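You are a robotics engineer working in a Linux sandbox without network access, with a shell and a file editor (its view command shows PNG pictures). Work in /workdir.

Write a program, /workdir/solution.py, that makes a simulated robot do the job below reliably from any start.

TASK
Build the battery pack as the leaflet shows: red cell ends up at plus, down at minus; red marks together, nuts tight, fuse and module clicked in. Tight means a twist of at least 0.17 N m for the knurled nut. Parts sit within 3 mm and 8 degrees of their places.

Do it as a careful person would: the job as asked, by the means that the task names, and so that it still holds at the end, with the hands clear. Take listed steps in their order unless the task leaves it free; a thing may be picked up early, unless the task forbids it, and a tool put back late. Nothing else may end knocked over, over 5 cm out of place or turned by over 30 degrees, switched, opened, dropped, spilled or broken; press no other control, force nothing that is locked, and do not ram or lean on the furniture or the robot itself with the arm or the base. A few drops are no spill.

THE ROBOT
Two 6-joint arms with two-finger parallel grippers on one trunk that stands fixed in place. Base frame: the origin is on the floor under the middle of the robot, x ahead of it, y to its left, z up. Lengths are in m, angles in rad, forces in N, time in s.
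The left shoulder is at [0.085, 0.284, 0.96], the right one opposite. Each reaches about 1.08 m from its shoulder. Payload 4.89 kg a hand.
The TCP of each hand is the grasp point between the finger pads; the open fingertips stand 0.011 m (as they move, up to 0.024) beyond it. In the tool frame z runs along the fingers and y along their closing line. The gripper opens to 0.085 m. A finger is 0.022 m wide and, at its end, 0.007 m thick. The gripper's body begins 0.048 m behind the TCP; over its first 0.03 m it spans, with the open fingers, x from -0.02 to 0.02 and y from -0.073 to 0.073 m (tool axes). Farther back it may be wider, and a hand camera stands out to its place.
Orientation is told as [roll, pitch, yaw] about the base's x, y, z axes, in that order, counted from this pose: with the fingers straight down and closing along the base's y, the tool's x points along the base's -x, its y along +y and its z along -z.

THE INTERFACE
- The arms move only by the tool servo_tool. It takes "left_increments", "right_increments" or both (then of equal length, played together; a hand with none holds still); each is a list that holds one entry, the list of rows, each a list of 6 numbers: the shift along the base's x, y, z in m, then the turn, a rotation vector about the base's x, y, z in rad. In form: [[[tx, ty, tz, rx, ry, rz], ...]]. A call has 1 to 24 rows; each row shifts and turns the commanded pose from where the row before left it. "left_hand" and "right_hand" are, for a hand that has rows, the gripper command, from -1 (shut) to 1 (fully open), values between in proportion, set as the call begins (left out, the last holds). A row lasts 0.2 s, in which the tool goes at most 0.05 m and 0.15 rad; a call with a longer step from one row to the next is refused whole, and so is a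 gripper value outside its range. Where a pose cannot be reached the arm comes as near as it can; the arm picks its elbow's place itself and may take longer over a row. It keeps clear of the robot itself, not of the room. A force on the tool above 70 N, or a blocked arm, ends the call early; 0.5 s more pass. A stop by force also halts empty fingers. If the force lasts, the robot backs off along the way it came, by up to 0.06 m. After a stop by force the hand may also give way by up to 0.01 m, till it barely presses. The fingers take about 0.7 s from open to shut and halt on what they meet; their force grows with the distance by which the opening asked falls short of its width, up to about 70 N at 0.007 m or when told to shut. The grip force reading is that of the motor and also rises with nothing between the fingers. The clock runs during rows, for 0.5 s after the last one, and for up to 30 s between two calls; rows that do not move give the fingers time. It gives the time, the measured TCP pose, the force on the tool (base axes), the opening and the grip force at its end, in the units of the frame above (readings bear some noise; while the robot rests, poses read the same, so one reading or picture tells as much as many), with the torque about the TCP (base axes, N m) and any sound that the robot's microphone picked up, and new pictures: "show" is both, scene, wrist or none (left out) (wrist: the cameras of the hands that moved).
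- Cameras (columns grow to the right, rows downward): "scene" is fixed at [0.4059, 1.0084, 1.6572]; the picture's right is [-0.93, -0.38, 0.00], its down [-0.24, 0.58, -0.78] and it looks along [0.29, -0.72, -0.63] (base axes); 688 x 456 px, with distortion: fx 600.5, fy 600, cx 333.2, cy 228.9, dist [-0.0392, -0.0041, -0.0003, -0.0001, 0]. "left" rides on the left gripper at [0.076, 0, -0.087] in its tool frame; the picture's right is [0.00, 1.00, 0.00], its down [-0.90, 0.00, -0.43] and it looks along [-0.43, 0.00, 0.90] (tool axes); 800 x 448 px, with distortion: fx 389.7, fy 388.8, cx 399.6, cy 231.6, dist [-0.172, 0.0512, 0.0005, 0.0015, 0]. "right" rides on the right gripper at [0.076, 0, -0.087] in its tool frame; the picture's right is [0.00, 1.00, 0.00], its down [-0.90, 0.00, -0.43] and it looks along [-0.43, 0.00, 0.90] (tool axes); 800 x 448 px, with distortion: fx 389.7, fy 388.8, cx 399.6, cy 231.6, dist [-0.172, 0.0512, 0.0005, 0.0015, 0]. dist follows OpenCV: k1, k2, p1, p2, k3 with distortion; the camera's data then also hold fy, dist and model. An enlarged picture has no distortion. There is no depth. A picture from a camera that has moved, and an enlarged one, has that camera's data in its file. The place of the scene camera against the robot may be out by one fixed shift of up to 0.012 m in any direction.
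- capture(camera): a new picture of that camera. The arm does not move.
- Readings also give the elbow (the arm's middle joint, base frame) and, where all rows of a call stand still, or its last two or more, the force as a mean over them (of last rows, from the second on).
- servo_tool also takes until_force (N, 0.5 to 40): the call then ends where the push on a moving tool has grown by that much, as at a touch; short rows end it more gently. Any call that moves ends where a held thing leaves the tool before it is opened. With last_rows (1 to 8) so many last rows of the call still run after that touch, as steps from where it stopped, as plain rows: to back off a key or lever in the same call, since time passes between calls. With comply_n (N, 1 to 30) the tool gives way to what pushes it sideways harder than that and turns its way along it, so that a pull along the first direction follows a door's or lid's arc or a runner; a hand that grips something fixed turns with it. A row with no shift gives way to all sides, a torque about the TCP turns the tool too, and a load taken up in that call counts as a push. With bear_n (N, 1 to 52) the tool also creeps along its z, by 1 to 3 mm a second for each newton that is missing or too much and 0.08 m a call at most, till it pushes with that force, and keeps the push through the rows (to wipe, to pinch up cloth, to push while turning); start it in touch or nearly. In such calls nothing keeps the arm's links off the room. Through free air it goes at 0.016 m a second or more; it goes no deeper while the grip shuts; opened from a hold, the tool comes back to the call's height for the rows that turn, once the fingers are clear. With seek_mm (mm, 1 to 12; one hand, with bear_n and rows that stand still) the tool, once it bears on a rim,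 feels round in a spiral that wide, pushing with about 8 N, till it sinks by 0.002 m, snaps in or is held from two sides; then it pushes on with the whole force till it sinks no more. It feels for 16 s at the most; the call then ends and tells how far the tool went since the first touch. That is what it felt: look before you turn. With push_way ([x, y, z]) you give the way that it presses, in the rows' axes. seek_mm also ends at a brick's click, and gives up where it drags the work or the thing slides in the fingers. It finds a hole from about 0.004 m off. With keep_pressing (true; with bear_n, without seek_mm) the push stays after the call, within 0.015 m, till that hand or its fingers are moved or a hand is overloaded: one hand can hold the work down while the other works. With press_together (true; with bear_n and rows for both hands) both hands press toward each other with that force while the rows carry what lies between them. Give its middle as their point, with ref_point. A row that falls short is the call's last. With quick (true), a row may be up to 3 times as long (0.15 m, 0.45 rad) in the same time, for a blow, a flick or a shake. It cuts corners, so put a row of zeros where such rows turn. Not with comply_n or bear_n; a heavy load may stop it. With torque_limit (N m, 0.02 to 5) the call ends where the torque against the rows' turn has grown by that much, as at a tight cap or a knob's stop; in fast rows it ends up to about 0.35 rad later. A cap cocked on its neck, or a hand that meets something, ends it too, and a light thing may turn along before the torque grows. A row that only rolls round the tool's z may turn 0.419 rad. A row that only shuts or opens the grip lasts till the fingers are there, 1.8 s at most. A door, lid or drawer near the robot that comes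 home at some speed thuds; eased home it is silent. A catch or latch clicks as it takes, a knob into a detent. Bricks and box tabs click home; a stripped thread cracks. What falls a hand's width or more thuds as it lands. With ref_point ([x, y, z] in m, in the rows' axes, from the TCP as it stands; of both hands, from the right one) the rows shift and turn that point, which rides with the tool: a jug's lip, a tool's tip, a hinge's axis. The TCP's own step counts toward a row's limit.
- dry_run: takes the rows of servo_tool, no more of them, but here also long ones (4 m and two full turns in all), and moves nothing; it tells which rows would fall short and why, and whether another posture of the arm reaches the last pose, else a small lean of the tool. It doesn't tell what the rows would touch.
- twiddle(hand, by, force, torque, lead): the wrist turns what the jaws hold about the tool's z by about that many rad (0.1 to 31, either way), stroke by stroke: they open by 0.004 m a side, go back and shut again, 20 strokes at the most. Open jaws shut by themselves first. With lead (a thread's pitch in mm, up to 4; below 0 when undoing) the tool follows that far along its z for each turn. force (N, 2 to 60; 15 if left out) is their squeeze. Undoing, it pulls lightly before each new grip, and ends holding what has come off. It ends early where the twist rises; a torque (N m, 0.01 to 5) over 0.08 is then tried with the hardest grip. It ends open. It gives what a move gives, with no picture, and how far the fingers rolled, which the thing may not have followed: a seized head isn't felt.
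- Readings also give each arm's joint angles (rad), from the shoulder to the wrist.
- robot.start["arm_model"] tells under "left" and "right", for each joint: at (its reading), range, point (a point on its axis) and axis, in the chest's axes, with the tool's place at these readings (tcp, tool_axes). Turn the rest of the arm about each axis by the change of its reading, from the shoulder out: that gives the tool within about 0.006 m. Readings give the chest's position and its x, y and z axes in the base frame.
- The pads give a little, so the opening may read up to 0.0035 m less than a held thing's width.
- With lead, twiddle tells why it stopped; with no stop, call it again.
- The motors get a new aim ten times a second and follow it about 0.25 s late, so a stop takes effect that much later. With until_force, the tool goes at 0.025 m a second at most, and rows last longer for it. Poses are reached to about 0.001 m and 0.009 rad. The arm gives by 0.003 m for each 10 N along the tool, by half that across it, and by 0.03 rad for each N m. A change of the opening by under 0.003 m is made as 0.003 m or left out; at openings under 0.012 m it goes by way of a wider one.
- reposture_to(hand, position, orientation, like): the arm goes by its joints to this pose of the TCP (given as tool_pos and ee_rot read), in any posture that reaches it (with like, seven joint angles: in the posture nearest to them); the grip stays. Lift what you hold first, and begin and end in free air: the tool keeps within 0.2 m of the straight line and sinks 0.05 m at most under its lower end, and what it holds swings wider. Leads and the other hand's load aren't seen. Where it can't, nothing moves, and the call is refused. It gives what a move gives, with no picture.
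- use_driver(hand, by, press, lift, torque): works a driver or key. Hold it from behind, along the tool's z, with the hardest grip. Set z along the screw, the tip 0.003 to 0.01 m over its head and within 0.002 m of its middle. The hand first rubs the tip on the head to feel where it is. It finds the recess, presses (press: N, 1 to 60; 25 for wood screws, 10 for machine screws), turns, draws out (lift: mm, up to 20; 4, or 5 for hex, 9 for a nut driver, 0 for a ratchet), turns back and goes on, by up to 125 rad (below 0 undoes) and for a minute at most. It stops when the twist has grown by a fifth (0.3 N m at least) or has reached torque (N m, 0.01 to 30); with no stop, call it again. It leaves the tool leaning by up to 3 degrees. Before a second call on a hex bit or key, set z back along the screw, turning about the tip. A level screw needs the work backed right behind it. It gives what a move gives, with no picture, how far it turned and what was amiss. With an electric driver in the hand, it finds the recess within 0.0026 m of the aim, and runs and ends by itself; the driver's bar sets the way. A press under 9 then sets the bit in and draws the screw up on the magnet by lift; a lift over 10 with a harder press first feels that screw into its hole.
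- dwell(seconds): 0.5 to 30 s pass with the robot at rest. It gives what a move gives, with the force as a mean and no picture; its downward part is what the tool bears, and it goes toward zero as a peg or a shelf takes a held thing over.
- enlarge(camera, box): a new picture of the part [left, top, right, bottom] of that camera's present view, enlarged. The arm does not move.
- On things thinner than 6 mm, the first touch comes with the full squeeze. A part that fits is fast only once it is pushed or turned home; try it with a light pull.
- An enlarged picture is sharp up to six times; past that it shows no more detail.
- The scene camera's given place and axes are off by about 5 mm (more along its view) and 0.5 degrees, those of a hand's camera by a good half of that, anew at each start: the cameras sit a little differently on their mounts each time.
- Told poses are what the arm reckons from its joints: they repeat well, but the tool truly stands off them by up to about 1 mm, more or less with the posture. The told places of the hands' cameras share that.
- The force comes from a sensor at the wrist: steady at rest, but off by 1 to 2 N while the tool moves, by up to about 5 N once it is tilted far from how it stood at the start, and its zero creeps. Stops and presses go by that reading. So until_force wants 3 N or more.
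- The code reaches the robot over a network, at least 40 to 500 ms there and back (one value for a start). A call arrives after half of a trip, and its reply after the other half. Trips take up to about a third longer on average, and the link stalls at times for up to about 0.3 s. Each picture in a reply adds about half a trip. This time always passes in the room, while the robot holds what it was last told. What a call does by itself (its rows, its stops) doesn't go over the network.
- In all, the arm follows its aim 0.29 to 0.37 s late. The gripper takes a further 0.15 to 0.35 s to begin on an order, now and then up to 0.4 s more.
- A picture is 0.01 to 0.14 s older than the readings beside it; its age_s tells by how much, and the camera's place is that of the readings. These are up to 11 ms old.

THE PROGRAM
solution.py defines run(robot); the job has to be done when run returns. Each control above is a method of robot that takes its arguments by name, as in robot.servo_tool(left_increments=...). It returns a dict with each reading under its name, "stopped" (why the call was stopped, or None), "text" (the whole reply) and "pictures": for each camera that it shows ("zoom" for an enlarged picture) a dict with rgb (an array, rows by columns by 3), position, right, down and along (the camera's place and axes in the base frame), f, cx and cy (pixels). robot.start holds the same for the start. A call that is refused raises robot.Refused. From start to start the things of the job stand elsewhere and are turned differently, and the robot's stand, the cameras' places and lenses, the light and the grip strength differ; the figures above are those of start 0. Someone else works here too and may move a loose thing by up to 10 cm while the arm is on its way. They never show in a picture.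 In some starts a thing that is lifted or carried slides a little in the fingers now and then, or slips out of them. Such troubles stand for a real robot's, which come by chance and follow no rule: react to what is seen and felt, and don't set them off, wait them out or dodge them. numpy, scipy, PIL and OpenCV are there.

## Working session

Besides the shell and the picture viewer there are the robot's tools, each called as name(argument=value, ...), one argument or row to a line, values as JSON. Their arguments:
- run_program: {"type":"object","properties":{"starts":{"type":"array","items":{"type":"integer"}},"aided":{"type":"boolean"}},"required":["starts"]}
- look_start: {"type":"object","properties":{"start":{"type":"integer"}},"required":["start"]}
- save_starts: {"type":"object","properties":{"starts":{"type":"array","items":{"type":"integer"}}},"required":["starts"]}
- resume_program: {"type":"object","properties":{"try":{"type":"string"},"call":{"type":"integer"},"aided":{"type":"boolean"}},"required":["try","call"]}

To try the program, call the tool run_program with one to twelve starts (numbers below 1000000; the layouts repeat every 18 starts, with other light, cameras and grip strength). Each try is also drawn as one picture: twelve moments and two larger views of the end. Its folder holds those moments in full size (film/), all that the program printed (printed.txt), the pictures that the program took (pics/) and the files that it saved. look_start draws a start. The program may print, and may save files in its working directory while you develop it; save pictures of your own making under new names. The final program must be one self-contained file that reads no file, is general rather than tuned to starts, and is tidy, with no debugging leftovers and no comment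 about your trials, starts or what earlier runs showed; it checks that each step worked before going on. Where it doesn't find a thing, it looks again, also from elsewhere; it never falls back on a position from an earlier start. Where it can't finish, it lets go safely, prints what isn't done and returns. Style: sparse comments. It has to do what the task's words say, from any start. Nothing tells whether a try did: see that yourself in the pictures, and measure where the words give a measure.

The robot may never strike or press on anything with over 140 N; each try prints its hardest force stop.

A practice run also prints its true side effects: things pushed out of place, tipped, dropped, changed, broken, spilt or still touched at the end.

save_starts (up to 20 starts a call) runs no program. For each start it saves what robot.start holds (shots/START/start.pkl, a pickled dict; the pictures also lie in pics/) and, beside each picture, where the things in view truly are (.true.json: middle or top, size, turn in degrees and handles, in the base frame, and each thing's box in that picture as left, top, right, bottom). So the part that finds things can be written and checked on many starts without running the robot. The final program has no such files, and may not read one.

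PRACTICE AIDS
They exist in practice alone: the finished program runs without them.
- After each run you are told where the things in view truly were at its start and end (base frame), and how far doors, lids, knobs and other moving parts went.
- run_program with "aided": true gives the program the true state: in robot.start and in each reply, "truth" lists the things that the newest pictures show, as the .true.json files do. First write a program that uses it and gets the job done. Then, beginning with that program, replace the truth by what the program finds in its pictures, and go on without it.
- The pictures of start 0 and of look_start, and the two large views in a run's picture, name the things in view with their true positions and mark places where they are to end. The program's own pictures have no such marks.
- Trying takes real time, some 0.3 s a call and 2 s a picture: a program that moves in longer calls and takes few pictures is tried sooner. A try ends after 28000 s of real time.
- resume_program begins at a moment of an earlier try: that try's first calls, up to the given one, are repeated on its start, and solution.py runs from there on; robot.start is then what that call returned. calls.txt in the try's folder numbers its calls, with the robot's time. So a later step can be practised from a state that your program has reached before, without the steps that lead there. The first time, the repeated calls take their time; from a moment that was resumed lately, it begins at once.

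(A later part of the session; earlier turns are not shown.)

```bash
cd /workdir && cat src/60_job.py
```

```text
# ---------------------------------------------------------------- handling

Seat = namedtuple('Seat', 'label part pose rims short')
SQUEEZE, STROKES, ATTEMPTS = 8, 9, 10
SEATED, NUT_GRIP, NUT_TORQUE, PLUG_FORCE = 2.2 * MM, 1.2 * MM, 0.25, 50


def seats(plus_columns):
    """The leaflet's steps. rims: the heights over its seat at which a part must find its way in. short: how early it may be let go."""
    def seat(label, part, x, y, z, rims, short, over=np.eye(4)):
        return Seat(label, part, shift(x * MM, y * MM, z * MM) @ over, np.array(rims) * MM, short * MM)

    cells = [seat(f'cell at x {x}, y {y}', CELL, x, y, 11, [24], 4, np.eye(4) if y in plus_columns else FLIPPED)
             for y in COLUMNS[::-1] for x in ROWS]
    return (cells + [seat(f'sleeve at y {y}', SLEEVE, 0, y, 13, [60], 40) for y in STUDS] + [seat('spacer', SPACER, 0, 0, 26, [34, 20], 15)]
            + [seat(f'guard at x {x}', GUARD, x, 0, 11, [24], 16) for x in SLOTS] + [seat('contact plate', PLATE, 0, 0, 46, [14], 0)]
            + [seat(f'nut at y {y}', NUT, 0, y, 57, [9], 9) for y in STUDS]
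            + [seat('fuse', FUSE, 0, 21, 66, [12], 7), seat('module', MODULE, 0, -19, 66, [12], 7)])


class Job(Bench):
    clicked = visited = False

    def endings(self, planner, seat):
        """The grabs that suit the seat. A nut is tipped a little where no upright hand reaches its stud."""
        goal = self.pack @ seat.pose
        if seat.part is not NUT:
            def blind(grab):
                return (goal @ grab.twin @ grab.hold.pose @ grab.arm.mount)[2, 2] > -0.45

            return {key: grab._replace(cost=grab.cost + BLIND_COST * blind(grab)) for key, grab in planner.grabs(goal, None, (3, 2), seat.short).items()}
        outward = min((goal[:3, 3] - arm.base for arm in self.arms), key=np.linalg.norm)
        for tilt in (0, 3, 4.5, 6):
            tip = turn(unit(np.cross(outward, Z)), tilt)
            grabs = {key: grab._replace(twin=tip @ grab.twin) for key, grab in planner.grabs(goal @ tip, HOLDS[NUT][:2], (3, 2), seat.short).items()
                     if grab.arm.solve(raised(goal @ tip @ grab.twin @ grab.hold.pose, HOVER))[1] < 2}
            if grabs:
                break
        return grabs

    def choose(self, seat, things):
        """Of these loose parts the one that is easiest to bring to the seat, and the first leg of its way."""
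        options = []
        for thing in things:
            thing.pose = squared_up(thing.part, thing.pose)
        for relaying, spare in ((False, False), (True, False), (True, True)):
            for thing in things:
                planner = Planner(seat.part, self.arms, self.pack, self.terrain(thing))
                short = max(seat.short * (distance(thing.pose, self.pack @ seat.pose) < 0.015), 1.2 * MM)
                start = planner.grabs(thing.pose, HOLDS[seat.part] + SPARE_HOLDS[seat.part] * spare, (7, 3.5, 2)[:2 + spare], short)
                end = self.endings(planner, seat) if start else {}
                leg = planner.relay(start, end, thing.pose[:3, 3]) if relaying and end else planner.link(start, end, None)
                if leg:
                    options.append((leg, thing, planner))
            if any(relaying or option[0].cost < BLIND_COST for option in options):
                return min(options, key=lambda option: option[0].cost)

    def lift_for(self, tool, cloud, least, without):
        return max(self.terrain(without).rise(apply(tool, cloud), WIDE) + HEADROOM, least)

    def close_on(self, arm, thing, hold):
        arm.set_opening(hold.width - SQUEEZE)
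        note('closed', arm.opening, arm.read('grasp_force'), arm.read('force'))
        if not hold.width - 4.5 < arm.opening < hold.width + 2:
            raise Trouble(f'the fingers missed the {thing.part.name}')
        arm.held, arm.hold, arm.grasp = thing, hold, inverse(arm.pose) @ thing.pose
        arm.grasp = shift(y=(inverse(hold.pose) - arm.grasp)[1, 3]) @ arm.grasp

    def pick(self, thing, grab):
        arm, hold = grab.arm, grab.hold
        thing.pose = thing.pose @ grab.twin
        lift = self.lift_for(thing.pose @ hold.pose, hand_cloud(OPEN, round(hold.width)), HOVER, thing)
        self.go(arm, raised(thing.pose @ hold.pose, lift))
        if not self.confirm(thing, arm.look()):
            raise Trouble(f'the {thing.part.name} is not where it was')
        tool = raised(thing.pose @ hold.pose, grab.short)
        arm.line(raised(tool, lift - grab.short), 0.01, grab.opening)
        if arm.feel(tool):
            note('touched', between(arm.pose, tool) / MM)
            if distance(arm.pose, tool) > 4 * MM:
                raise Trouble(f'the fingers met something on the way to the {thing.part.name}')
            arm.line(raised(arm.pose, 1.5 * MM))
        self.close_on(arm, thing, hold)
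        arm.line(raised(arm.pose, self.lift_for(arm.pose, arm.cloud(), 0.02, thing)), 0.02)

    def regard(self, arm, view, others=()):
        """Measures how the held part sits in the fingers, where it may have slid."""
        part, tool = arm.held.part, arm.pose
        pose, quality = in_fingers(part, tool, arm.grasp, view, others)
        note('  regard', quality, between(arm.grasp, inverse(tool) @ pose) / MM)
        if quality < 0.25:
            raise Trouble(f'the {part.name} is not in the fingers as it was')
        arm.grasp = inverse(tool) @ pose

    def hand_over(self, giver, taker, meeting):
        a, b, thing = giver.arm, taker.arm, giver.arm.held
        terrain = self.terrain()
        if distance(a.pose, b.pose) > 0.2 and b.side * (b.pose - meeting.pose)[1, 3] < 0.22:
            self.park(b)
        a.travel(a.route(meeting.pose @ inverse(a.grasp), terrain, b))
        thing.pose = a.pose @ a.grasp @ meeting.twin
        b.travel(b.route(thing.pose @ taker.hold.pose @ shift(z=-0.06), terrain, a))
        others = [(finger_pieces(a.opening * MM), a.pose)]
        thing.pose, quality = fit(thing.part.pieces, thing.pose, [b.look()], (3, 3, 3, 3, 3, 3), 5 * MM, others=others)
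        note('handover', round(quality, 2), between(a.pose @ a.grasp @ meeting.twin, thing.pose) / MM)
        if quality < 0.25:
            raise Trouble(f'the {thing.part.name} is not in the fingers as it was')
        tool = thing.pose @ taker.hold.pose
        b.line(tool @ shift(z=-0.06), 0.01, taker.hold.width + 2 * PASSING_GAP)
        if b.feel(tool) and distance(b.pose, tool) > 3 * MM:
            raise Trouble('the hands met')
        self.close_on(b, thing, taker.hold)
        a.held = None
        a.set_opening(giver.hold.width + 2 * PASSING_GAP)
        a.line(a.pose @ shift(z=-0.08))

    def locate_pack(self, view, pack, others=()):
        """Where the pack is as this picture has it; by the contact plate once that is on."""
        part, place = next((entry for entry in self.built if entry[0] is PLATE), (HOLDER, np.eye(4)))
        others = [*others, *[(built.pieces, pack @ pose) for built, pose in self.built if built is not part]]
        pose, quality = track(part.pieces, pack @ place, [view], (1.2, 1.2, 0.7, 0.1, 0.1, 0.3), others=others)
        note('pack', round(quality, 2), between(self.pack @ place, pose) / MM)
        backed = quality > 0.55 and quality * len(outline(part.pieces, pose, view, others)[0]) > 50
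        return pose @ inverse(place) if backed else pack

    def align(self, grab, seat):
        """Brings the held part just over its seat. Gives the tool's pose with the part home."""
        arm, thing, pack = grab.arm, grab.arm.held, self.pack
        home = pack @ seat.pose @ grab.twin @ inverse(arm.grasp)
        lift = self.lift_for(home, np.vstack([arm.cloud(), hand_cloud(OPEN, round(grab.hold.width))]), HOVER, thing)
        self.go(arm, raised(home, lift))
        for height in (lift, seat.rims[0] + 4 * MM):
            if height < lift and arm.feel(raised(home, height)):
                raise Trouble(f'the {thing.part.name} met something on its way down')
            view = arm.look()
            self.regard(arm, view, self.fixed())
            if thing.part is NUT:
                square = inverse(grab.hold.pose)
                if angle(arm.grasp[:3, 2], square[:3, 2]) > 6:
                    raise Trouble('the nut sits askew in the fingers')
                arm.grasp = shift(*(arm.grasp - square)[:3, 3]) @ square
            pack = self.locate_pack(view, pack, [(thing.part.pieces, arm.pose @ arm.grasp)])
            home = pack @ seat.pose @ grab.twin @ inverse(arm.grasp)
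            arm.settle(raised(home, height))
        note('aligned', between(arm.pose, raised(home, height)) / MM)
        return home

    def sink(self, arm, home, seat, depth):
        """Lowers the held part till it is this far from home, feeling for the way in wherever it bears on a rim."""
        past_rims = seat.rims[-1] - 5 * MM
        for _ in range(3):
            arm.feel(raised(arm.aim, depth - between(home, arm.pose)[2] - 3.5 * MM * (not depth)), 10, step=0.004)
            note('sunk', depth / MM, between(home, arm.pose) / MM, arm.read('force'), arm.read('torque') * 10)
            height = before = between(home, arm.pose)[2]
            if height > depth + 2.5 * MM:
                height = between(home, arm.push(10, comply_n=2)[0])[2]
            if height > max(before - 2 * MM, depth + 2.5 * MM, past_rims):
                height = between(home, arm.push(8, seek_mm=3)[0])[2]
                note('seek', between(home, arm.pose) / MM)
            if height < max(depth + 2.5 * MM, min(depth + 6 * MM, past_rims)):
                return
            if height > before - 2 * MM:
                break
        raise Trouble(f'the {arm.held.part.name} does not go in')

    def release(self, arm, opening):
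        thing = arm.held
        thing.pose, arm.held = arm.pose @ arm.grasp, None
        arm.set_opening(opening)
        arm.line(raised(arm.pose, self.lift_for(arm.pose, hand_cloud(OPEN, round(opening)), 0.04, None)), 0.02)

    def sighting(self, seat, view):
        """The pose of the part on or over its seat, in the pack's frame; None if the picture does not show it there."""
        part, views = seat.part, [view]
        pack = self.locate_pack(view, self.pack, [(part.pieces, self.pack @ seat.pose)])
        others = [(HOLDER.pieces, pack)] + [(built.pieces, pack @ pose) for built, pose in self.built]
        offsets = np.arange(-1.2 * MM, seat.rims[0] + 3 * MM, 0.4 * MM)[:, None] * Z
        pose = scan(part.pieces, pack @ seat.pose, views, offsets, others)[1]
        if part is CELL:
            top = pose[:3, 3] + circle(0, 0, 7.5, 34) * MM
            red_up = colour_at(view, 'red', view.project(top)).mean() > 0.3
            pose = pose if red_up == (pose[2, 2] > 0) else pose @ FLIPPED
        pose, quality = fit(part.pieces, pose, views, (0.5, 0.5, 3, 2, 2, 1), 1.5 * MM, others=others)
        worth = likeness(part, pose, quality, views, others)
        note('seated', round(quality, 2), round(worth, 2), between(pack @ seat.pose, pose) / MM)
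        return inverse(pack) @ pose if worth > (0.35 if part.probes else 0.25) else None

    def inspect(self, seat):
        """Like sighting, from other sides."""
        looming = Thing(seat.part, raised(self.pack @ seat.pose, seat.rims[0]))
        self.loose.append(looming)
        views = self.close_ups(apply(self.pack, seat.pose[:3, 3]) + 0.02 * Z, 0.09, 4, looming)
        try:
            return next((pose for view in views if (pose := self.sighting(seat, view)) is not None), None)
        finally:
            self.loose.remove(looming)

    def press(self, seat, force):
        """Presses a part down with the shut fingertips. Gives how far above its seat it stays."""
        top = apply(self.pack, np.r_[seat.pose[:2, 3], apply(seat.pose, seat.part.cloud)[:, 2].max()])
        stands = []
        for arm, yaw, lean in itertools.product(self.arms, range(0, 360, 90), (0, 8, -8, 16, -16)):
            tool = pointing(top, yaw, lean) @ shift(-8 * MM * np.sign(lean), 0, -fingertip(0))
            stands.append((arm.solve(raised(tool, HOVER))[1] + abs(lean) / 8 + 5 * distance(arm.pose, tool)
                           + np.linalg.norm(between(arm.pose, tool)[3:]) / 10, arm, tool))
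        _, arm, tool = min(stands, key=lambda stand: stand[0])
        self.go(arm, raised(tool, HOVER))
        arm.set_opening(0)
        arm.feel(raised(tool, -3 * MM), 5)
        note('press touch', between(tool, arm.pose) / MM, arm.read('force'))
        loaded, _ = arm.push(force, 2 + force // 5, comply_n=2)
        note('pressed', between(tool, loaded) / MM)
        arm.line(raised(tool, HOVER), 0.02)
        return between(tool, loaded)[2]

    def start_thread(self, arm):
        """Presses the held nut onto its stud and gives it a first turn about its own axis."""
        arm.feel(raised(arm.aim, -6 * MM), 4, step=0.003)
        arm.line(raised(arm.pose, -1.5 * MM))
        arm.held = None
        arm.roll(1, None, 8, shift(*arm.grasp[:2, 3]), torque_limit=0.1)
        note('first stroke', arm.grasp[:3, 3] / MM, arm.read('force'), arm.read('torque') * 1000, arm.opening)

    def draw_tight(self, arm, width, idle):
        """Turns the gripped nut on in small steps. True once the wrist feels the full twist."""
        for _ in range(30):
            twist = arm.read('torque')[2] - idle
            note('  twist', twist * 1000, arm.roll_left(arm.pose, 1), arm.opening, arm.read('grasp_force'), arm.read('force'))
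            if twist > NUT_TORQUE or arm.roll_left(arm.aim, 1) < 3:
                return twist > NUT_TORQUE
            arm.play([arm.aim, arm.aim @ turn(Z, 6 if twist < NUT_TORQUE / 2 else 3)], width - SQUEEZE)
        return False

    def screw_down(self, arm, grip, hold, quick_strokes):
        """Turns the nut till it is tight. One that never bites and comes off at a light pull lies on its wrong face."""
        width = hold.width
        for stroke in range(STROKES):
            arm.roll(-1, width + 5)
            arm.follow([raised(grip, 1.5 * MM), grip])
            idle = arm.read('torque')[2]
            squeeze, step = (3, 23) if stroke < quick_strokes else (4, 8)
            met = arm.roll(1, width - squeeze, step, torque_limit=0.1)
            note('stroke', between(grip, arm.pose)[:3] / MM, arm.read('force'), arm.read('torque') * 1000, idle * 1000, arm.opening, arm.read('grasp_force'), arm.roll_left(arm.pose, 1), met)
            if arm.opening < width - 2:
                self.visited = False
                raise Trouble('the nut is not on its stud')
            if met and self.draw_tight(arm, width, idle):
                arm.set_opening(width + 5)
                note('released', (arm.read('torque')[2] - idle) * 1000)
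                return arm.line(raised(arm.pose, HOVER), 0.02)
        hold = mirrored(hold)
        nut = Thing(NUT, raised(arm.pose @ inverse(hold.pose), -NUT_GRIP))
        self.close_on(arm, nut, hold)
        if arm.feel(raised(arm.pose, 0.025), 5, step=0.002):
            arm.held = None
            raise Trouble('the nut does not come tight')
        self.loose.append(nut)
        raise Trouble('the nut does not bite and is to be turned over')

    def wound_back(self, grab, seat):
        """The same grab on a nut, with the wrist rolled back for a full stroke."""
        wound = turn(Z, -grab.arm.roll_left(self.pack @ seat.pose @ grab.twin @ grab.hold.pose, -1))
        return grab._replace(twin=grab.twin @ grab.hold.pose @ wound @ inverse(grab.hold.pose))

    def retighten(self, seat):
        grabs = self.endings(Planner(NUT, self.arms, self.pack, Terrain(self.pack, self.fixed())), seat)
        if not grabs:
            raise Trouble('the nut is out of reach')
        grab = self.wound_back(min(grabs.values(), key=lambda grab: grab.cost), seat)
        arm, place = grab.arm, raised(seat.pose, NUT_GRIP) @ grab.twin @ grab.hold.pose
        self.go(arm, raised(self.pack @ place, HOVER - NUT_GRIP))
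        grip = self.locate_pack(arm.look(), self.pack) @ place
        if arm.feel(grip, opening=grab.hold.width + 5):
            raise Trouble('the fingers met something on the way to the nut')
        self.screw_down(arm, grip, grab.hold, 0)

    def install(self, grab, seat):
        arm, thing, width = grab.arm, grab.arm.held, grab.hold.width
        if seat.part is NUT:
            grab = self.wound_back(grab, seat)
        self.visited = True
        home = self.align(grab, seat)
        if seat.part is NUT:
            self.sink(arm, home, seat, 5.3 * MM)
            grip = raised(home @ arm.grasp @ grab.hold.pose, NUT_GRIP)
            self.start_thread(arm)
            self.screw_down(arm, grip, grab.hold, 5)
        elif seat.part in PLUGS:
            self.sink(arm, home, seat, 7.5 * MM)
            loaded, heard = arm.push(PLUG_FORCE, 12, comply_n=3)
            note('plugged', between(home, loaded) / MM, heard)
            if between(home, loaded)[2] > 5 * MM and not heard:
                raise Trouble(f'the {seat.part.name} does not go in')
            self.clicked = bool(heard)
            self.release(arm, width + 4)
        else:
            self.sink(arm, home, seat, grab.short)
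            self.release(arm, grab.opening)
        self.loose.remove(thing)
        return arm

    def set_down(self, grab, goal):
        arm, thing = grab.arm, grab.arm.held
        tool = goal @ grab.twin @ inverse(arm.grasp)
        lift = self.lift_for(tool, np.vstack([arm.cloud(), hand_cloud(OPEN, round(grab.hold.width))]), HOVER, thing)
        self.go(arm, raised(tool, lift))
        self.regard(arm, arm.look())
        tool = goal @ grab.twin @ inverse(arm.grasp)
        arm.line(raised(tool, lift))
        arm.feel(raised(tool, -3 * MM))
        note('set down', between(tool, arm.pose) / MM)
        if between(tool, arm.pose)[2] > 5 * MM:
            raise Trouble(f'the {thing.part.name} met something on its way down')
        self.release(arm, grab.opening)
        if not self.confirm(thing, arm.look()):
            raise Trouble(f'the {thing.part.name} did not stay where it was put')

    def push_clear(self, things):
        """Pushes one of these parts to where the fingers have room for it."""
        shoves = [(shove, thing) for thing in things if (shove := Planner(thing.part, self.arms, self.pack, self.terrain(thing)).shove(thing.pose))]
        if not shoves:
            raise Trouble(f'the {things[0].part.name} lies where no hand can take it')
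        (_, arm, start, end), thing = min(shoves, key=lambda entry: entry[0].cost)
        note('shove', show(thing.pose), arm.name, show(start), show(end))
        self.go(arm, raised(start, self.lift_for(start, hand_cloud(OPEN, 0), HOVER, None)))
        if not self.confirm(thing, arm.look()):
            raise Trouble(f'the {thing.part.name} is not where it was')
        arm.set_opening(0)
        if arm.feel(start):
            raise Trouble(f'the fingers met something on the way to the {thing.part.name}')
        arm.feel(end, 6)
        note('shoved', between(end, arm.pose) / MM, arm.read('force'))
        arm.line(shift(*3 * MM * unit(between(end, start)[:3])) @ arm.pose)
        arm.line(raised(arm.pose, self.lift_for(arm.pose, hand_cloud(OPEN, 0), HOVER, None)), 0.02)

    def bring(self, seat, things):
        """Takes one of these parts to the seat, setting it down on the way if need be. Gives the arm that did so."""
        for _ in range(8):
            if not things:
                raise Trouble(f'no {seat.part.name} was found')
            choice = self.choose(seat, things)
            if choice is None:
                self.push_clear(things)
                self.survey(lost=seat.part)
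                things = self.lying(seat.part)
                continue
            leg, thing, planner = choice
            note('plan', seat.label, show(thing.pose), round(leg.cost, 2), [(g.arm.name, g.hold.lean, g.opening, round(g.short / MM, 1)) for g in leg.grabs],
                 leg.goal is not None and show(leg.goal))
            try:
                self.pick(thing, leg.grabs[0])
                for giver, taker in zip(leg.grabs, leg.grabs[1:]):
                    if giver.arm is not taker.arm:
                        self.hand_over(giver, taker, planner.meeting(giver, taker))
                if leg.goal is None:
                    return self.install(leg.grabs[-1], seat)
                self.set_down(leg.grabs[-1], leg.goal)
            except Trouble:
                for arm in self.arms:
                    arm.mishaps.update({grab.hold for grab in leg.grabs if grab.arm is arm})
                raise
            things = [thing]
        raise Trouble(f'the {seat.part.name} cannot be turned the right way')

    def back_off(self, arm):
        if distance(arm.pose, self.other(arm).pose) < 0.07 and arm.held is None:
            arm.line(arm.pose @ shift(z=-0.08))
        elif (lift := self.lift_for(arm.pose, arm.cloud(), 0, None)) > 0:
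            arm.line(raised(arm.pose, max(lift, 0.02)), 0.01)

    def put_aside(self, arm):
        """Sets what the hand holds on an open stretch of the mat."""
        planner, ways = Planner(arm.held.part, [arm], self.pack, self.terrain()), []
        for pose in planner.free_poses(arm.pose[:3, 3]):
            ways += [(grab.cost, pose @ grab.twin @ inverse(arm.grasp)) for grab in planner.grabs(pose, [arm.hold]).values()]
            ways.append((RELAY_COST, shift(*(pose - arm.pose @ arm.grasp)[:3, 3]) @ arm.pose))
        if not ways:
            raise Trouble(f'there is no room for the {arm.held.part.name}')
        _, tool = min(ways, key=lambda way: way[0] + arm.solve(raised(way[1], HOVER))[1])
        self.go(arm, raised(tool, self.lift_for(tool, arm.cloud(), HOVER, None)))
        arm.feel(raised(tool, -0.03))
        self.release(arm, arm.hold.width + 14)

    def let_go(self):
        """Empties both hands safely, wherever they were stopped."""
        for arm in self.arms:
            if arm.held and (arm.opening < max(arm.hold.width - 4.5, 1) or arm.held is self.other(arm).held):
                arm.held = None
        for arm in sorted(self.arms, key=lambda arm: arm.held is not None):
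            if arm.held is None and arm.opening < OPEN - 3:
                arm.set_opening(arm.opening + 6)
            self.back_off(arm)
            if arm.held:
                self.put_aside(arm)

    def is_home(self, seat, pose):
        """Whether the part seen at this pose sits as it should, after a press if it stands high or cannot be judged by eye."""
        if pose[2, 2] * seat.pose[2, 2] < 0:
            return False
        height = pose[2, 3] - seat.pose[2, 3]
        unsure = seat.part is GUARD or seat.part in PLUGS and not self.clicked
        if seat.part not in PLAIN and (unsure or height > SEATED):
            height = self.press(seat, PLUG_FORCE if seat.part in PLUGS else 12)
        return height < SEATED

    def attempt(self, seat, again):
        strays = []
        if again:
            self.let_go()
            self.surveyed = self.clicked = False
            pose = self.inspect(seat) if self.visited else None
            if pose is not None and seat.part is NUT:
                self.retighten(seat)
                pose = self.inspect(seat)
            if pose is not None and self.is_home(seat, pose):
                return
            strays = [] if pose is None else [Thing(seat.part, self.pack @ pose)]
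        if not self.surveyed:
            self.survey(strays, seat.part if again else None)
        arm = self.bring(seat, strays or self.lying(seat.part))
        pose = self.sighting(seat, arm.look())
        if pose is None:
            pose = self.inspect(seat)
        if pose is None or not self.is_home(seat, pose):
            raise Trouble(f'the {seat.part.name} does not sit in its place')

    def achieve(self, seat):
        self.visited = False
        for arm in self.arms:
            arm.mishaps.clear()
        persist(f'putting in the {seat.label}', ATTEMPTS, lambda again: self.attempt(seat, again))
        self.built.append((seat.part, seat.pose))

    def prepare(self):
        for arm in self.arms:
            if arm.opening < OPEN - 3:
                arm.set_opening(OPEN)
        self.find_holder()
        for arm in self.arms:
            self.calibrate(arm)

    def withdraw(self):
        self.let_go()
        for arm in self.arms:
            self.park(arm)


def persist(label, attempts, step):
    for count in range(attempts):
        try:
            return step(count > 0)
        except Trouble as trouble:
            print(f'While {label}: {trouble}.')
    raise Trouble(f'Gave up {label}.')


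def run(robot):
    job = Job(robot)
    try:
        try:
            persist('finding the holder', 3, lambda again: job.prepare())
            for seat in seats(job.plus_columns):
                job.achieve(seat)
        finally:
            persist('clearing the hands', 3, lambda again: job.withdraw())
    except Trouble as trouble:
        print(trouble)
    undone = [seat.label for seat in seats(job.plus_columns)[len(job.built):]]
    print('Not done: ' + '; '.join(undone) + '.' if undone else 'The battery pack is built.')
```

```bash
cd /workdir && ls runs | tail -12 && cat lg.sh && cat runs/027_start43/printed.txt | tail -30 && grep -n "guard" runs/027_start43/notes.txt | head -40 | cut -c1-260
```

```text
024_start31
024_start32
024_start33
024_start34
024_start39
025_start30
026_start30
027_start37
027_start38
027_start43
027_start48
027_start57
#!/bin/bash
# lg.sh RUN FROM TO : log lines of these calls; lg.sh RUN : events
d=$(ls -d /workdir/runs/$1 2>/dev/null || ls -d /workdir/runs/$1*); f=$d/notes.txt; [ -f $f ] || f=$d/printed.txt
if [ -z "$2" ]; then grep -E "TROUBLE|INJECTED|seek|on pack|shove|crack|thud" $f | sed -E 's/ +/ /g; s/; the commanded pose.*//; s/putting in the //; s/the (left|right) arm was stopped: stopped in//' | cut -c1-130
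else awk -v a=$2 -v b=$3 '{n=substr($1,2)+0} n>=a && n<=b' $f | sed -E 's/ +/ /g' | cut -c1-190; fi
While putting in the cell at x -22, y -39: the left arm was stopped: stopped in row 3 (left hand): the held thing left the tool; the commanded pose is now the measured one.
While putting in the sleeve at y -68: the fingers missed the sleeve.
While putting in the guard at x -40: the guard met something on its way down.
While putting in the guard at x -40: a pose is out of the right arm's reach.
While putting in the guard at x -40: a pose is out of the right arm's reach.
While putting in the guard at x -40: a pose is out of the right arm's reach.
While putting in the guard at x -40: a pose is out of the right arm's reach.
While putting in the guard at x -40: a pose is out of the right arm's reach.
While putting in the guard at x -40: a pose is out of the right arm's reach.
While putting in the guard at x -40: a pose is out of the right arm's reach.
While putting in the guard at x -40: a pose is out of the right arm's reach.
While putting in the guard at x -40: a pose is out of the right arm's reach.
While clearing the hands: a pose is out of the right arm's reach.
While clearing the hands: a pose is out of the right arm's reach.
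While clearing the hands: a pose is out of the right arm's reach.
Gave up clearing the hands.
Not done: guard at x -40; contact plate; nut at y 68; nut at y -68; fuse; module.
8:[52 104s] survey ((plate 0.7168,-0.2110,0.7580/0/0) (spacer 0.8337,-0.2108,0.7577/0/-0) (guard 0.9101,-0.2754,0.7864/1/180) (guard 0.9095,-0.1460,0.7877/0/-0) (cell 0.6571,0.1606,0.7845/0/0) (cell 0.6990,0.2849,0.7843/0/0) (cell 0.7591,0.1748,0.7844/0/-0) (c
32:[110 234s] survey ((plate 0.7167,-0.2111,0.7574/0/0) (spacer 0.8339,-0.2109,0.7577/1/-0) (guard 0.9103,-0.1462,0.7858/0/0) (guard 0.9119,-0.2760,0.7832/1/0) (cell 0.6626,0.2626,0.7846/0/-0) (cell 0.6991,0.2848,0.7844/0/0) (cell 0.6568,0.1606,0.7842/0/0) (ce
150:[322 697s] survey ((plate 0.7167,-0.2108,0.7572/0/0) (spacer 0.8338,-0.2108,0.7576/1/180) (guard 0.9117,-0.1456,0.7834/0/0) (guard 0.9090,-0.2755,0.7876/1/0) (fuse 0.7090,-0.0773,0.7543/90/-6) (module 0.6925,0.1388,0.7556/90/14) (nut 0.6562,0.3885,0.7555/2
175:[360 788s] plan guard at x 40 0.9117,-0.1456,0.7834/0/0 1.80 ((right 30 17 0.00) (right 30 9 12.60)) False
176:[362 790s] confirm guard 0.56 [ -1.7   0.9   0.1 -19.7  23.5  -9.6]
190:[384 834s] CHECKPOINT guard at x 40
191:[384 834s] plan guard at x -40 0.9090,-0.2755,0.7876/1/0 1.32 ((right 15 17 0.00) (right 15 9 12.60)) False
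192:[386 838s] confirm guard 0.61 [  1.1   0.5   0.    6.    9.1 -12.5]
196:[395 857s] TROUBLE putting in the guard at x -40 the guard met something on its way down
197:[396 858s] TROUBLE putting in the guard at x -40 a pose is out of the right arm's reach
198:[397 860s] TROUBLE putting in the guard at x -40 a pose is out of the right arm's reach
199:[397 860s] TROUBLE putting in the guard at x -40 a pose is out of the right arm's reach
200:[397 860s] TROUBLE putting in the guard at x -40 a pose is out of the right arm's reach
201:[397 860s] TROUBLE putting in the guard at x -40 a pose is out of the right arm's reach
202:[397 860s] TROUBLE putting in the guard at x -40 a pose is out of the right arm's reach
203:[397 860s] TROUBLE putting in the guard at x -40 a pose is out of the right arm's reach
204:[397 860s] TROUBLE putting in the guard at x -40 a pose is out of the right arm's reach
205:[397 860s] TROUBLE putting in the guard at x -40 a pose is out of the right arm's reach
```

```bash
cd /workdir && cat harness.py lab.py dev.sh full.sh sf.py
```

```text
"""dev only: loads src, gives note/show, checkpoints"""
import glob, pickle, copyreg, time, sys, os, traceback
import numpy as np
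for f in sorted(glob.glob('/workdir/src/[0-9]*.py')): exec(compile(open(f).read(), f, 'exec'))
np.set_printoptions(precision=1,suppress=True,linewidth=250)
Piece.slack=.0005
STATE={'calls':0,'t':0,'pics':0}
def fmt(x):
    if isinstance(x,(float,np.floating)): return f'{x:.2f}'
    if isinstance(x,(list,tuple)): return '('+' '.join(map(fmt,x))+')'
    return str(x)
def note(*a):
    line=' '.join([f"[{STATE['calls']} {STATE['t']:.0f}s]",*map(fmt,a)])
    if '/runs/' in os.getcwd() or 'workdir' not in os.getcwd():
        with open('notes.txt','a') as f: f.write(line+'\n')
    else: print(line,flush=True)
def heading(v): return np.degrees(np.arctan2(v[1],v[0]))
def show(p): return '%.4f,%.4f,%.4f/%.0f/%.0f'%(*p[:3,3],angle(p[:3,2],Z),heading(p[:3,2] if abs(p[2,2])<.95 else p[:3,0]))
PARTS={p.name:p for p in KIT}
def part_named(n): return PARTS[n]
copyreg.pickle(Part,lambda p:(part_named,(p.name,)))
_call=Link.call
def call(self,control,**kw):
    r=_call(self,control,**kw); STATE['calls']+=1; STATE['t']=r.get('t',STATE['t'])
    extra={k:v for k,v in r.items() if 'sound' in k or 'hear' in k}
    if extra and any(extra.values()): note('SOUND',extra)
    elif any(w in r.get('text','') for w in ('click','thud','crack','sound')): note('TEXT',odd_text(r))
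    return r
Link.call=call
def checkpoint(job,label=''):
    robot,reading=job.link.robot,job.link.reading; job.link.robot=None; job.link.reading={k:v for k,v in reading.items() if k!='pictures'}
    pickle.dump((job,dict(STATE)),open(f"ck{STATE['calls']}.pkl",'wb')); job.link.robot,job.link.reading=robot,reading
    note('CHECKPOINT',label)
def restore(robot,path):
    job,st=pickle.load(open(path,'rb')); STATE.update(st); job.link.robot=robot
    for arm in job.arms: arm.mishaps=Counter()
    if robot:
        job.link.reading.update(robot.start)
        for arm in job.arms: arm.aim=arm.pose
    return job

def _view_state(v): return {k:x for k,x in v.__dict__.items() if k not in('smooth','maps')}
def _view_set(v,d): v.__dict__.update(d); v.smooth=cv2.GaussianBlur(v.rgb.astype(np.float32),(0,0),0.8); v.maps={}
View.__getstate__=_view_state; View.__setstate__=_view_set
_fit=fit
def fit(pieces,guess,views,spread,*a,**k):
    r=_fit(pieces,guess,views,spread,*a,**k)
    caller=sys._getframe(1)
    if caller.f_code.co_name=='track': caller=sys._getframe(2)
    if STATE.get('record') and '/src/3' not in caller.f_code.co_filename:
        os.makedirs('fits',exist_ok=True); name=next((p.name for p in [*KIT,HOLDER] if p.pieces is pieces),'other')
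        n=len(glob.glob(f"fits/{STATE['calls']:04d}_*"))
        pickle.dump((name,pieces,guess,views,spread,a,k,r),open(f"fits/{STATE['calls']:04d}_{n}_{caller.f_code.co_name}_{name}.pkl",'wb'))
    return r
REAL={}
_call2=Link.call
def call2(self,control,**kw):
    t=time.time(); t0=STATE['t']; r=_call2(self,control,**kw); e=REAL.setdefault(control,[0,0,0]); e[0]+=1; e[1]+=time.time()-t; e[2]+=STATE['t']-t0; return r
Link.call=call2
def timing(): note('REAL',{k:[round(x) for x in v] for k,v in REAL.items()},'cpu',round(time.process_time()))

def odd_text(reply): return ' | '.join(l for l in reply['text'].splitlines() if l and not l.startswith(('left_','right_','chest','t:','stopped')))[:500]
_regard=Job.regard
def regard(self,arm,view,others=()):
    try: _regard(self,arm,view,others)
    finally:
        if STATE.get('zoom') and arm.held.part not in (CELL,PLATE):
            pose=arm.pose@arm.grasp; v=arm.look_at(apply(pose,arm.held.part.cloud)); os.makedirs('fits',exist_ok=True)
            pickle.dump((arm.held.part.name,arm.held.part.pieces,pose,[v],(1.5,.5,1.5,1,2,1),(1.5*MM,arm.pose[:3,:3]),{},(pose,0)),open(f"fits/{STATE['calls']:04d}_z_{arm.held.part.name}.pkl",'wb'))
Job.regard=regard

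def whole(robot):
    achieve,prepare=Job.achieve,Job.prepare
    def a(job,seat): achieve(job,seat); checkpoint(job,seat.label)
    def p(job): prepare(job); checkpoint(job,'prepared')
    Job.achieve,Job.prepare=a,p
    try: run(robot)
    finally: timing()
_persist=persist
def persist(label,attempts,step):
    def s(again):
        try: return step(again)
        except Trouble as e: note('TROUBLE',label,e); raise
    return _persist(label,attempts,s)

def inject(plan,seed):
    """drops parts on purpose on their way to the seat. plan: {seat index: (low, high) share of the way}"""
    rng=np.random.default_rng(seed); align=Job.align
    def a(job,grab,seat):
        k=len(job.built)
        if k in plan:
            low,high=plan.pop(k); arm=grab.arm; home=job.pack@seat.pose@grab.twin@inverse(arm.grasp); travel=Arm.travel
            def t(self,poses):
                if self is not arm or poses is None: return travel(self,poses)
                Arm.travel=travel
                d=np.array([np.linalg.norm((p@arm.grasp-job.pack)[:2,3]) for p in poses]); want=rng.uniform(low,high)
                n=max(int(np.argmin(np.abs(d-want))),0); self.follow(poses[:n+1]); note('INJECTED drop',seat.label,show(inverse(job.pack)@self.pose@self.grasp))
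                self.set_opening(self.hold.width+10); self.set_opening(max(self.hold.width-8,0)); raise Trouble('injected')
            Arm.travel=t
        return align(job,grab,seat)
    Job.align=a

_follow=Arm.follow
def follow(self,poses,opening=None):
    try: _follow(self,poses,opening)
    except Trouble as e:
        note('FOLLOW',len(poses),between(self.pose,poses[-1])/MM,self.joints*100,self.solve(poses[-1])[0]*100,self.read('force'),odd_text(self.link.reading)); raise
Arm.follow=follow
import pickle, glob, json, sys, time
from harness import *
from PIL import Image
from scipy.optimize import least_squares
np.set_printoptions(precision=4,suppress=True,linewidth=200)
def draw(view, items, scale=1):
    im=cv2.resize(view.rgb,None,fx=scale,fy=scale,interpolation=cv2.INTER_CUBIC)
    for pieces,pose in items:
        pts,n,i=outline(pieces,pose,view)
        if len(pts):
            for u,v in (view.project(apply(pose,pts))+.5)*scale-.5:
                cv2.circle(im,(int(u*16),int(v*16)),16,(0,255,255),-1,cv2.LINE_AA,4)
    return im
def sheet(ims,cols,path='/workdir/pics/a.png',width=None,rot=True):
    h,w=ims[0].shape[:2]
    if width: h=int(h*width/w); w=width
    ims=[cv2.resize(i[::-1,::-1] if rot else i,(w,h),interpolation=cv2.INTER_AREA) for i in ims]
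    while len(ims)%cols: ims.append(ims[0]*0)
    Image.fromarray(np.vstack([np.hstack(ims[i:i+cols]) for i in range(0,len(ims),cols)])).save(path)
def bundle(build, dims, pose, hv, corr, free_cam=True, free_pose=(0,1,2,3,4,5), reaches=(5,4,3,2,1.5,1,.7,.5,.5)):
    """dims dict refined along with pose and camera corrections"""
    names=list(dims); hands=sorted({h for h,v in hv}) if free_cam else []
    for reach in reaches:
        pieces=build(**dims)
        for h,v in hv: v.pose=v.told@corr[h]
        found=[match(pieces,pose,v,reach*MM) for h,v in hv]
        # derivative of contour points wrt dims through nearest vertices
        dP=[]
        for n in names:
            p2=build(**{**dims,n:dims[n]+1e-2}); row=[]
            for f in found:
                D=np.zeros_like(f[0])
                for i in np.unique(f[4]):
                    m=f[4]==i; V=pieces[i].points; dV=(p2[i].points-V)/1e-2
                    A=np.c_[V,np.ones(len(V))]; coef=np.linalg.lstsq(A,dV,rcond=1e-9)[0]
                    D[m]=np.c_[f[0][m],np.ones(m.sum())]@coef
                row.append(D)
            dP.append(row)
        fp=list(free_pose)
        def unpack(x):
            s=np.zeros(6); s[fp]=x[:len(fp)]*1e-3
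            c={h:corr[h]@nudge(np.eye(4),x[len(fp)+6*i:len(fp)+6*i+6]*1e-3) for i,h in enumerate(hands)}
            return nudge(pose,s),{**corr,**c},x[len(fp)+6*len(hands):]
        def res(x):
            P,c,dd=unpack(x); o=[]
            for k,((h,v),f) in enumerate(zip(hv,found)):
                pts=f[0]+sum(d*dP[j][k] for j,d in enumerate(dd)) if len(dd) else f[0]
                o.append(misses(P,v,(pts,f[1],f[2]),v.told@c[h])*f[3]/MM)
            return np.concatenate(o+[x*0.02])
        r=least_squares(res,np.zeros(len(fp)+6*len(hands)+len(names)),loss='cauchy',f_scale=max(reach*.2,.12),max_nfev=15)
        pose,corr,dd=unpack(r.x); dims={n:dims[n]+d for n,d in zip(names,dd)}
    for h,v in hv: v.pose=v.told@corr[h]
    print('median miss mm',np.median(np.abs(r.fun)).round(3),'pos',pose[:3,3],'rot',np.degrees(Rotation.from_matrix(pose[:3,:3]).as_rotvec()).round(2),{n:round(float(d),2) for n,d in dims.items()})
    return dims,pose,corr
def shape(build,dims,items,reaches=(1.5,1,.7,.5,.4,.4),prior=.3):
    """items: [(views,pose)] each with a free pose; dims shared"""
    names=list(dims); poses=[p for v,p in items]
    for reach in reaches:
        pieces=build(**dims); found=[[match(pieces,p,v,reach*MM) for v in vs] for (vs,_),p in zip(items,poses)]
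        def deriv(n,f):
            p2=build(**{**dims,n:dims[n]+1e-2}); D=np.zeros_like(f[0])
            for i in np.unique(f[4]):
                m=f[4]==i; V=pieces[i].points; dV=(p2[i].points-V)/1e-2
                D[m]=np.c_[f[0][m],np.ones(m.sum())]@np.linalg.lstsq(np.c_[V,np.ones(len(V))],dV,rcond=1e-9)[0]
            return D
        dP=[[np.array([deriv(n,f) for n in names]) for f in fs] for fs in found]
        def res(x):
            o=[]
            for k,((vs,_),p) in enumerate(zip(items,poses)):
                P=nudge(p,x[len(names)+6*k:][:6]*1e-3*[1,1,1,20,20,20])
                for v,f,D in zip(vs,found[k],dP[k]): o.append(misses(P,v,(f[0]+np.tensordot(x[:len(names)],D,1),f[1],f[2]))*f[3]/MM)
            return np.concatenate(o+[x*prior*.3])
        r=least_squares(res,np.zeros(len(names)+6*len(items)),loss='cauchy',f_scale=max(reach*.2,.08),max_nfev=12)
        dims={n:dims[n]+d for n,d in zip(names,r.x)}; poses=[nudge(p,r.x[len(names)+6*k:][:6]*1e-3*[1,1,1,20,20,20]) for k,p in enumerate(poses)]
    print('median',np.median(np.abs(r.fun)).round(3),{n:round(float(d),2) for n,d in dims.items()},[(between(a[1],p)/MM) for a,p in zip(items,poses)])
    return dims,poses
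def load_view(path,arm,opening):
    """a picture of a run, as the arm would have made it: (view, tool pose)"""
    pic=json.load(open(path+'.json')); pic=pic.get('camera',pic) if isinstance(pic.get('camera'),dict) else pic
    pic['rgb']=np.array(Image.open(path+'.png').convert('RGB')); pic['position']=np.array(pic['position'])+arm.bias
    for k in('right','along','down'): pic[k]=np.array(pic[k])
    v=View(pic,arm.correction); tool=v.told@inverse(arm.mount); v.blockers=[(finger_pieces(opening*MM),tool)]
    return v,tool
def last_ck(run,built=None):
    for c in sorted(glob.glob(f'runs/{run}/ck*.pkl'),key=lambda f:int(f.split('ck')[-1][:-4]))[::-1]:
        job=restore(None,c)
        if built is None or len(job.built)==built: return job
def topview(job,centre,half=.15,extra=(),scale=2):
    t=Terrain(job.pack,job.things()+list(extra)); h=t.maps[TIGHT]; i,j=((np.array(centre[:2])-t.corner)/MM).astype(int); n=int(half/MM)
    im=np.clip((h[max(i-n,0):i+n,j-n:j+n]-.735)/.13,0,1)**.5
    return cv2.resize(cv2.applyColorMap((im*255).astype(np.uint8),cv2.COLORMAP_TURBO)[...,::-1],None,fx=scale,fy=scale,interpolation=cv2.INTER_NEAREST)
#!/bin/bash
# dev.sh CKPATH UPTO : solution.py that goes on from a checkpoint
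cat > /workdir/solution.py <<F
import sys; sys.path.insert(0,'/workdir')
from harness import *
def run(robot):
    job=restore(robot,'/workdir/runs/$1')
    try:
        for seat in seats(job.plus_columns)[len(job.built):$2]:
            job.achieve(seat); checkpoint(job)
    except Trouble as e: note('TROUBLE',e)
    finally: timing()
F
cd /workdir && python3 -c "import harness"
#!/bin/bash
# solution.py = the real run() with notes and checkpoints
cat > /workdir/solution.py <<F
import sys; sys.path.insert(0,'/workdir')
import harness
def run(robot):
    harness.STATE['record']=True
    harness.whole(robot)
F
cd /workdir && python3 -c "import harness"
"""sf.py [-r] files: overlay of recorded fits (-r: refit with present code)"""
from lab import *
def crop(view,pieces,pose,size=400,pad=1.25,found=True):
    px=view.project(apply(pose,np.vstack([p.points for p in pieces]))); px=np.clip(px,0,view.size); c=(px.min(0)+px.max(0))/2; h=max((px.max(0)-px.min(0)).max()/2*pad,25)
    k=size/2/h; M=np.array([[k,0,size/2-k*c[0]],[0,k,size/2-k*c[1]]])
    im=cv2.warpAffine(view.rgb,M,(size,size),flags=cv2.INTER_CUBIC)
    im=(255*(im/255.)**.75).astype(np.uint8)
    f=match(pieces,pose,view,0.7*MM) if found else [[]]
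    if len(f[0]):
        ok=(np.abs(misses(pose,view,f))<max(.39*MM,1.04*view.pixel_size(pose[:3,3])))&(f[3]>.5)
        for (u,v),g in zip(view.project(apply(pose,f[0]))@M[:,:2].T+M[:,2],ok): cv2.circle(im,(int(u*16),int(v*16)),18,(0,255,255) if g else (255,0,255),-1,cv2.LINE_AA,4)
    return im
if __name__=='__main__':
    a=sys.argv[1:]; refit='-r' in a; ims=[]
    size=next((int(x[2:]) for x in a if x.startswith('-s')),400)
    for f in [x for x in a if x[0]!='-']:
        name,pieces,guess,views,spread,ar,k,(pose,q)=pickle.load(open(f,'rb'))
        if refit:
            pieces={**PARTS,'holder':HOLDER}[name].pieces if name!='other' else pieces
            pose,q=fit(pieces,guess,views,spread,*ar,**k)
        print(os.path.basename(f),round(q,2),between(guess,pose)/MM)
        ims+=[crop(v,pieces,pose,size) for v in views]
    sheet(ims,min(len(ims),1600//size))
```

```bash
cd /workdir && ./lg.sh 027_start43 340 400 | head -50; ls runs/027_start43/fits | tail -12; ls runs/027_start43; tail -12 runs/027_start43/calls.txt | cut -c1-200
```

```text
[340 745s] pack 0.93 [ 0.3 0.4 0.1 0. -0. 1.1]
[340 745s] seated 0.83 0.83 [-0. 0. 0.7 -2.6 -0.4 0. ]
[340 745s] CHECKPOINT sleeve at y -68
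[340 745s] plan spacer 0.8338,-0.2108,0.7576/1/180 1.76 ((right 15 85 0.00) (right 15 80 0.00)) False
[343 752s] confirm spacer 0.97 [ 0.6 -0.4 0.6 3.5 13. -0.4]
[346 759s] closed 74.20 41.6 [-0.4 0.6 0.7]
[350 768s] regard 0.87 [ 2.7 0.6 -0.9 -1.4 4.7 -2.6]
[350 768s] pack 0.88 [ 0.3 0.4 0.1 -0. 0. -0.1]
[354 775s] regard 0.86 [-0. -0. -0.1 -2.8 1.8 0.5]
[354 775s] pack 0.92 [ 0.2 0.4 0.2 -0.1 0. -0. ]
[356 781s] aligned [-0.2 0.4 -0.4 2. 2.2 4. ]
[357 784s] sunk 0.00 [-0.1 -0.1 -0.7 2. -2.2 0. ] [-0.4 -0.2 5.6] [-0.9 1.8 0.3]
[360 788s] pack 0.41 [ 0.6 0.4 -0. 0. 0. -0.1]
[360 788s] seated 0.63 0.71 [ 0.2 0.1 1.4 -5.8 4.2 -1.6]
[360 788s] CHECKPOINT spacer
[360 788s] plan guard at x 40 0.9117,-0.1456,0.7834/0/0 1.80 ((right 30 17 0.00) (right 30 9 12.60)) False
[362 790s] confirm guard 0.56 [ -1.7 0.9 0.1 -19.7 23.5 -9.6]
[365 798s] closed 2.90 47.3 [ 0.8 -0.3 1.2]
[368 802s] regard 0.75 [ 1.1 0.1 -0. 0.8 1.6 0.8]
[368 802s] pack 0.42 [ 0.1 1.8 -0. -0. 0. 0.3]
[372 809s] regard 0.81 [-0.6 0.1 -0. 2.2 2.6 0.4]
[372 809s] pack 0.25 [ 0.3 0.5 0. -0. 0. 0.1]
[374 813s] aligned [-0.2 0.2 0.4 2.5 -9.1 -5.1]
[375 815s] sunk 12.60 [ 0.7 -0.2 13.4 -2.5 7.4 4.1] [ 1.2 -0.5 1.2] [-0.1 1.8 0.5]
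[378 818s] pack 0.14 [-0. 0.9 -0. -0. 0. -0. ]
[378 818s] seated 0.94 0.45 [ 0. 0. -0.4 2.3 3. 0.8]
[381 829s] press touch [ 0.4 -0.2 0.4 0. -3.4 2. ] [-0.6 0.2 4.8]
[382 830s] bear 12 [-0.2 0.1 -0.2 0. -2. 0. ] [-1. -0.9 11.5] None 
[383 832s] bear 4 [-0.1 0.1 0.2 -2. 4. -0.3] [-0.7 -0.6 3.6] None 
[383 832s] pressed [ 0.2 -0.1 0.2 0. -5.4 2. ]
[384 834s] CHECKPOINT guard at x 40
[384 834s] plan guard at x -40 0.9090,-0.2755,0.7876/1/0 1.32 ((right 15 17 0.00) (right 15 9 12.60)) False
[386 838s] confirm guard 0.61 [ 1.1 0.5 0. 6. 9.1 -12.5]
[389 845s] closed 2.90 47.6 [-0.2 0.2 1.2]
[392 850s] regard 0.95 [-0. 0.5 -0. -1. -2.9 -0.6]
[392 850s] pack 0.61 [ 1.5 0.9 -0. -0. -0. 0.2]
[395 857s] TROUBLE putting in the guard at x -40 the guard met something on its way down
[396 858s] TROUBLE putting in the guard at x -40 a pose is out of the right arm's reach
[397 860s] TROUBLE putting in the guard at x -40 a pose is out of the right arm's reach
[397 860s] TROUBLE putting in the guard at x -40 a pose is out of the right arm's reach
[397 860s] TROUBLE putting in the guard at x -40 a pose is out of the right arm's reach
[397 860s] TROUBLE putting in the guard at x -40 a pose is out of the right arm's reach
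[397 860s] TROUBLE putting in the guard at x -40 a pose is out of the right arm's reach
[397 860s] TROUBLE putting in the guard at x -40 a pose is out of the right arm's reach
[397 860s] TROUBLE putting in the guard at x -40 a pose is out of the right arm's reach
[397 860s] TROUBLE putting in the guard at x -40 a pose is out of the right arm's reach
[397 860s] TROUBLE clearing the hands a pose is out of the right arm's reach
[397 860s] TROUBLE clearing the hands a pose is out of the right arm's reach
[397 860s] TROUBLE clearing the hands a pose is out of the right arm's reach
[397 860s] REAL {'servo_tool': [295, 678, 860], 'capture': [102, 78, 0]} cpu 131
0334_0_locate_pack_holder.pkl
0340_0_locate_pack_holder.pkl
0340_1_sighting_sleeve.pkl
0350_0_locate_pack_holder.pkl
0354_0_locate_pack_holder.pkl
0360_0_locate_pack_holder.pkl
0360_1_sighting_spacer.pkl
0368_0_locate_pack_holder.pkl
0372_0_locate_pack_holder.pkl
0378_0_locate_pack_holder.pkl
0378_1_sighting_guard.pkl
0392_0_locate_pack_holder.pkl
calls.txt
ck143.pkl
ck159.pkl
ck179.pkl
ck212.pkl
ck245.pkl
ck261.pkl
ck279.pkl
ck294.pkl
ck30.pkl
ck340.pkl
ck360.pkl
ck384.pkl
ck79.pkl
film
film.png
fits
notes.txt
pics
printed.txt
solution.py
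386 837.7 s capture
387 839.9 s servo_tool
388 843.1 s servo_tool
389 844.8 s servo_tool
390 846.3 s servo_tool
391 849.9 s servo_tool
392 850.2 s capture
393 852.8 s servo_tool
394 854.2 s servo_tool
395 856.6 s servo_tool
396 858.4 s servo_tool
397 860.3 s servo_tool
```

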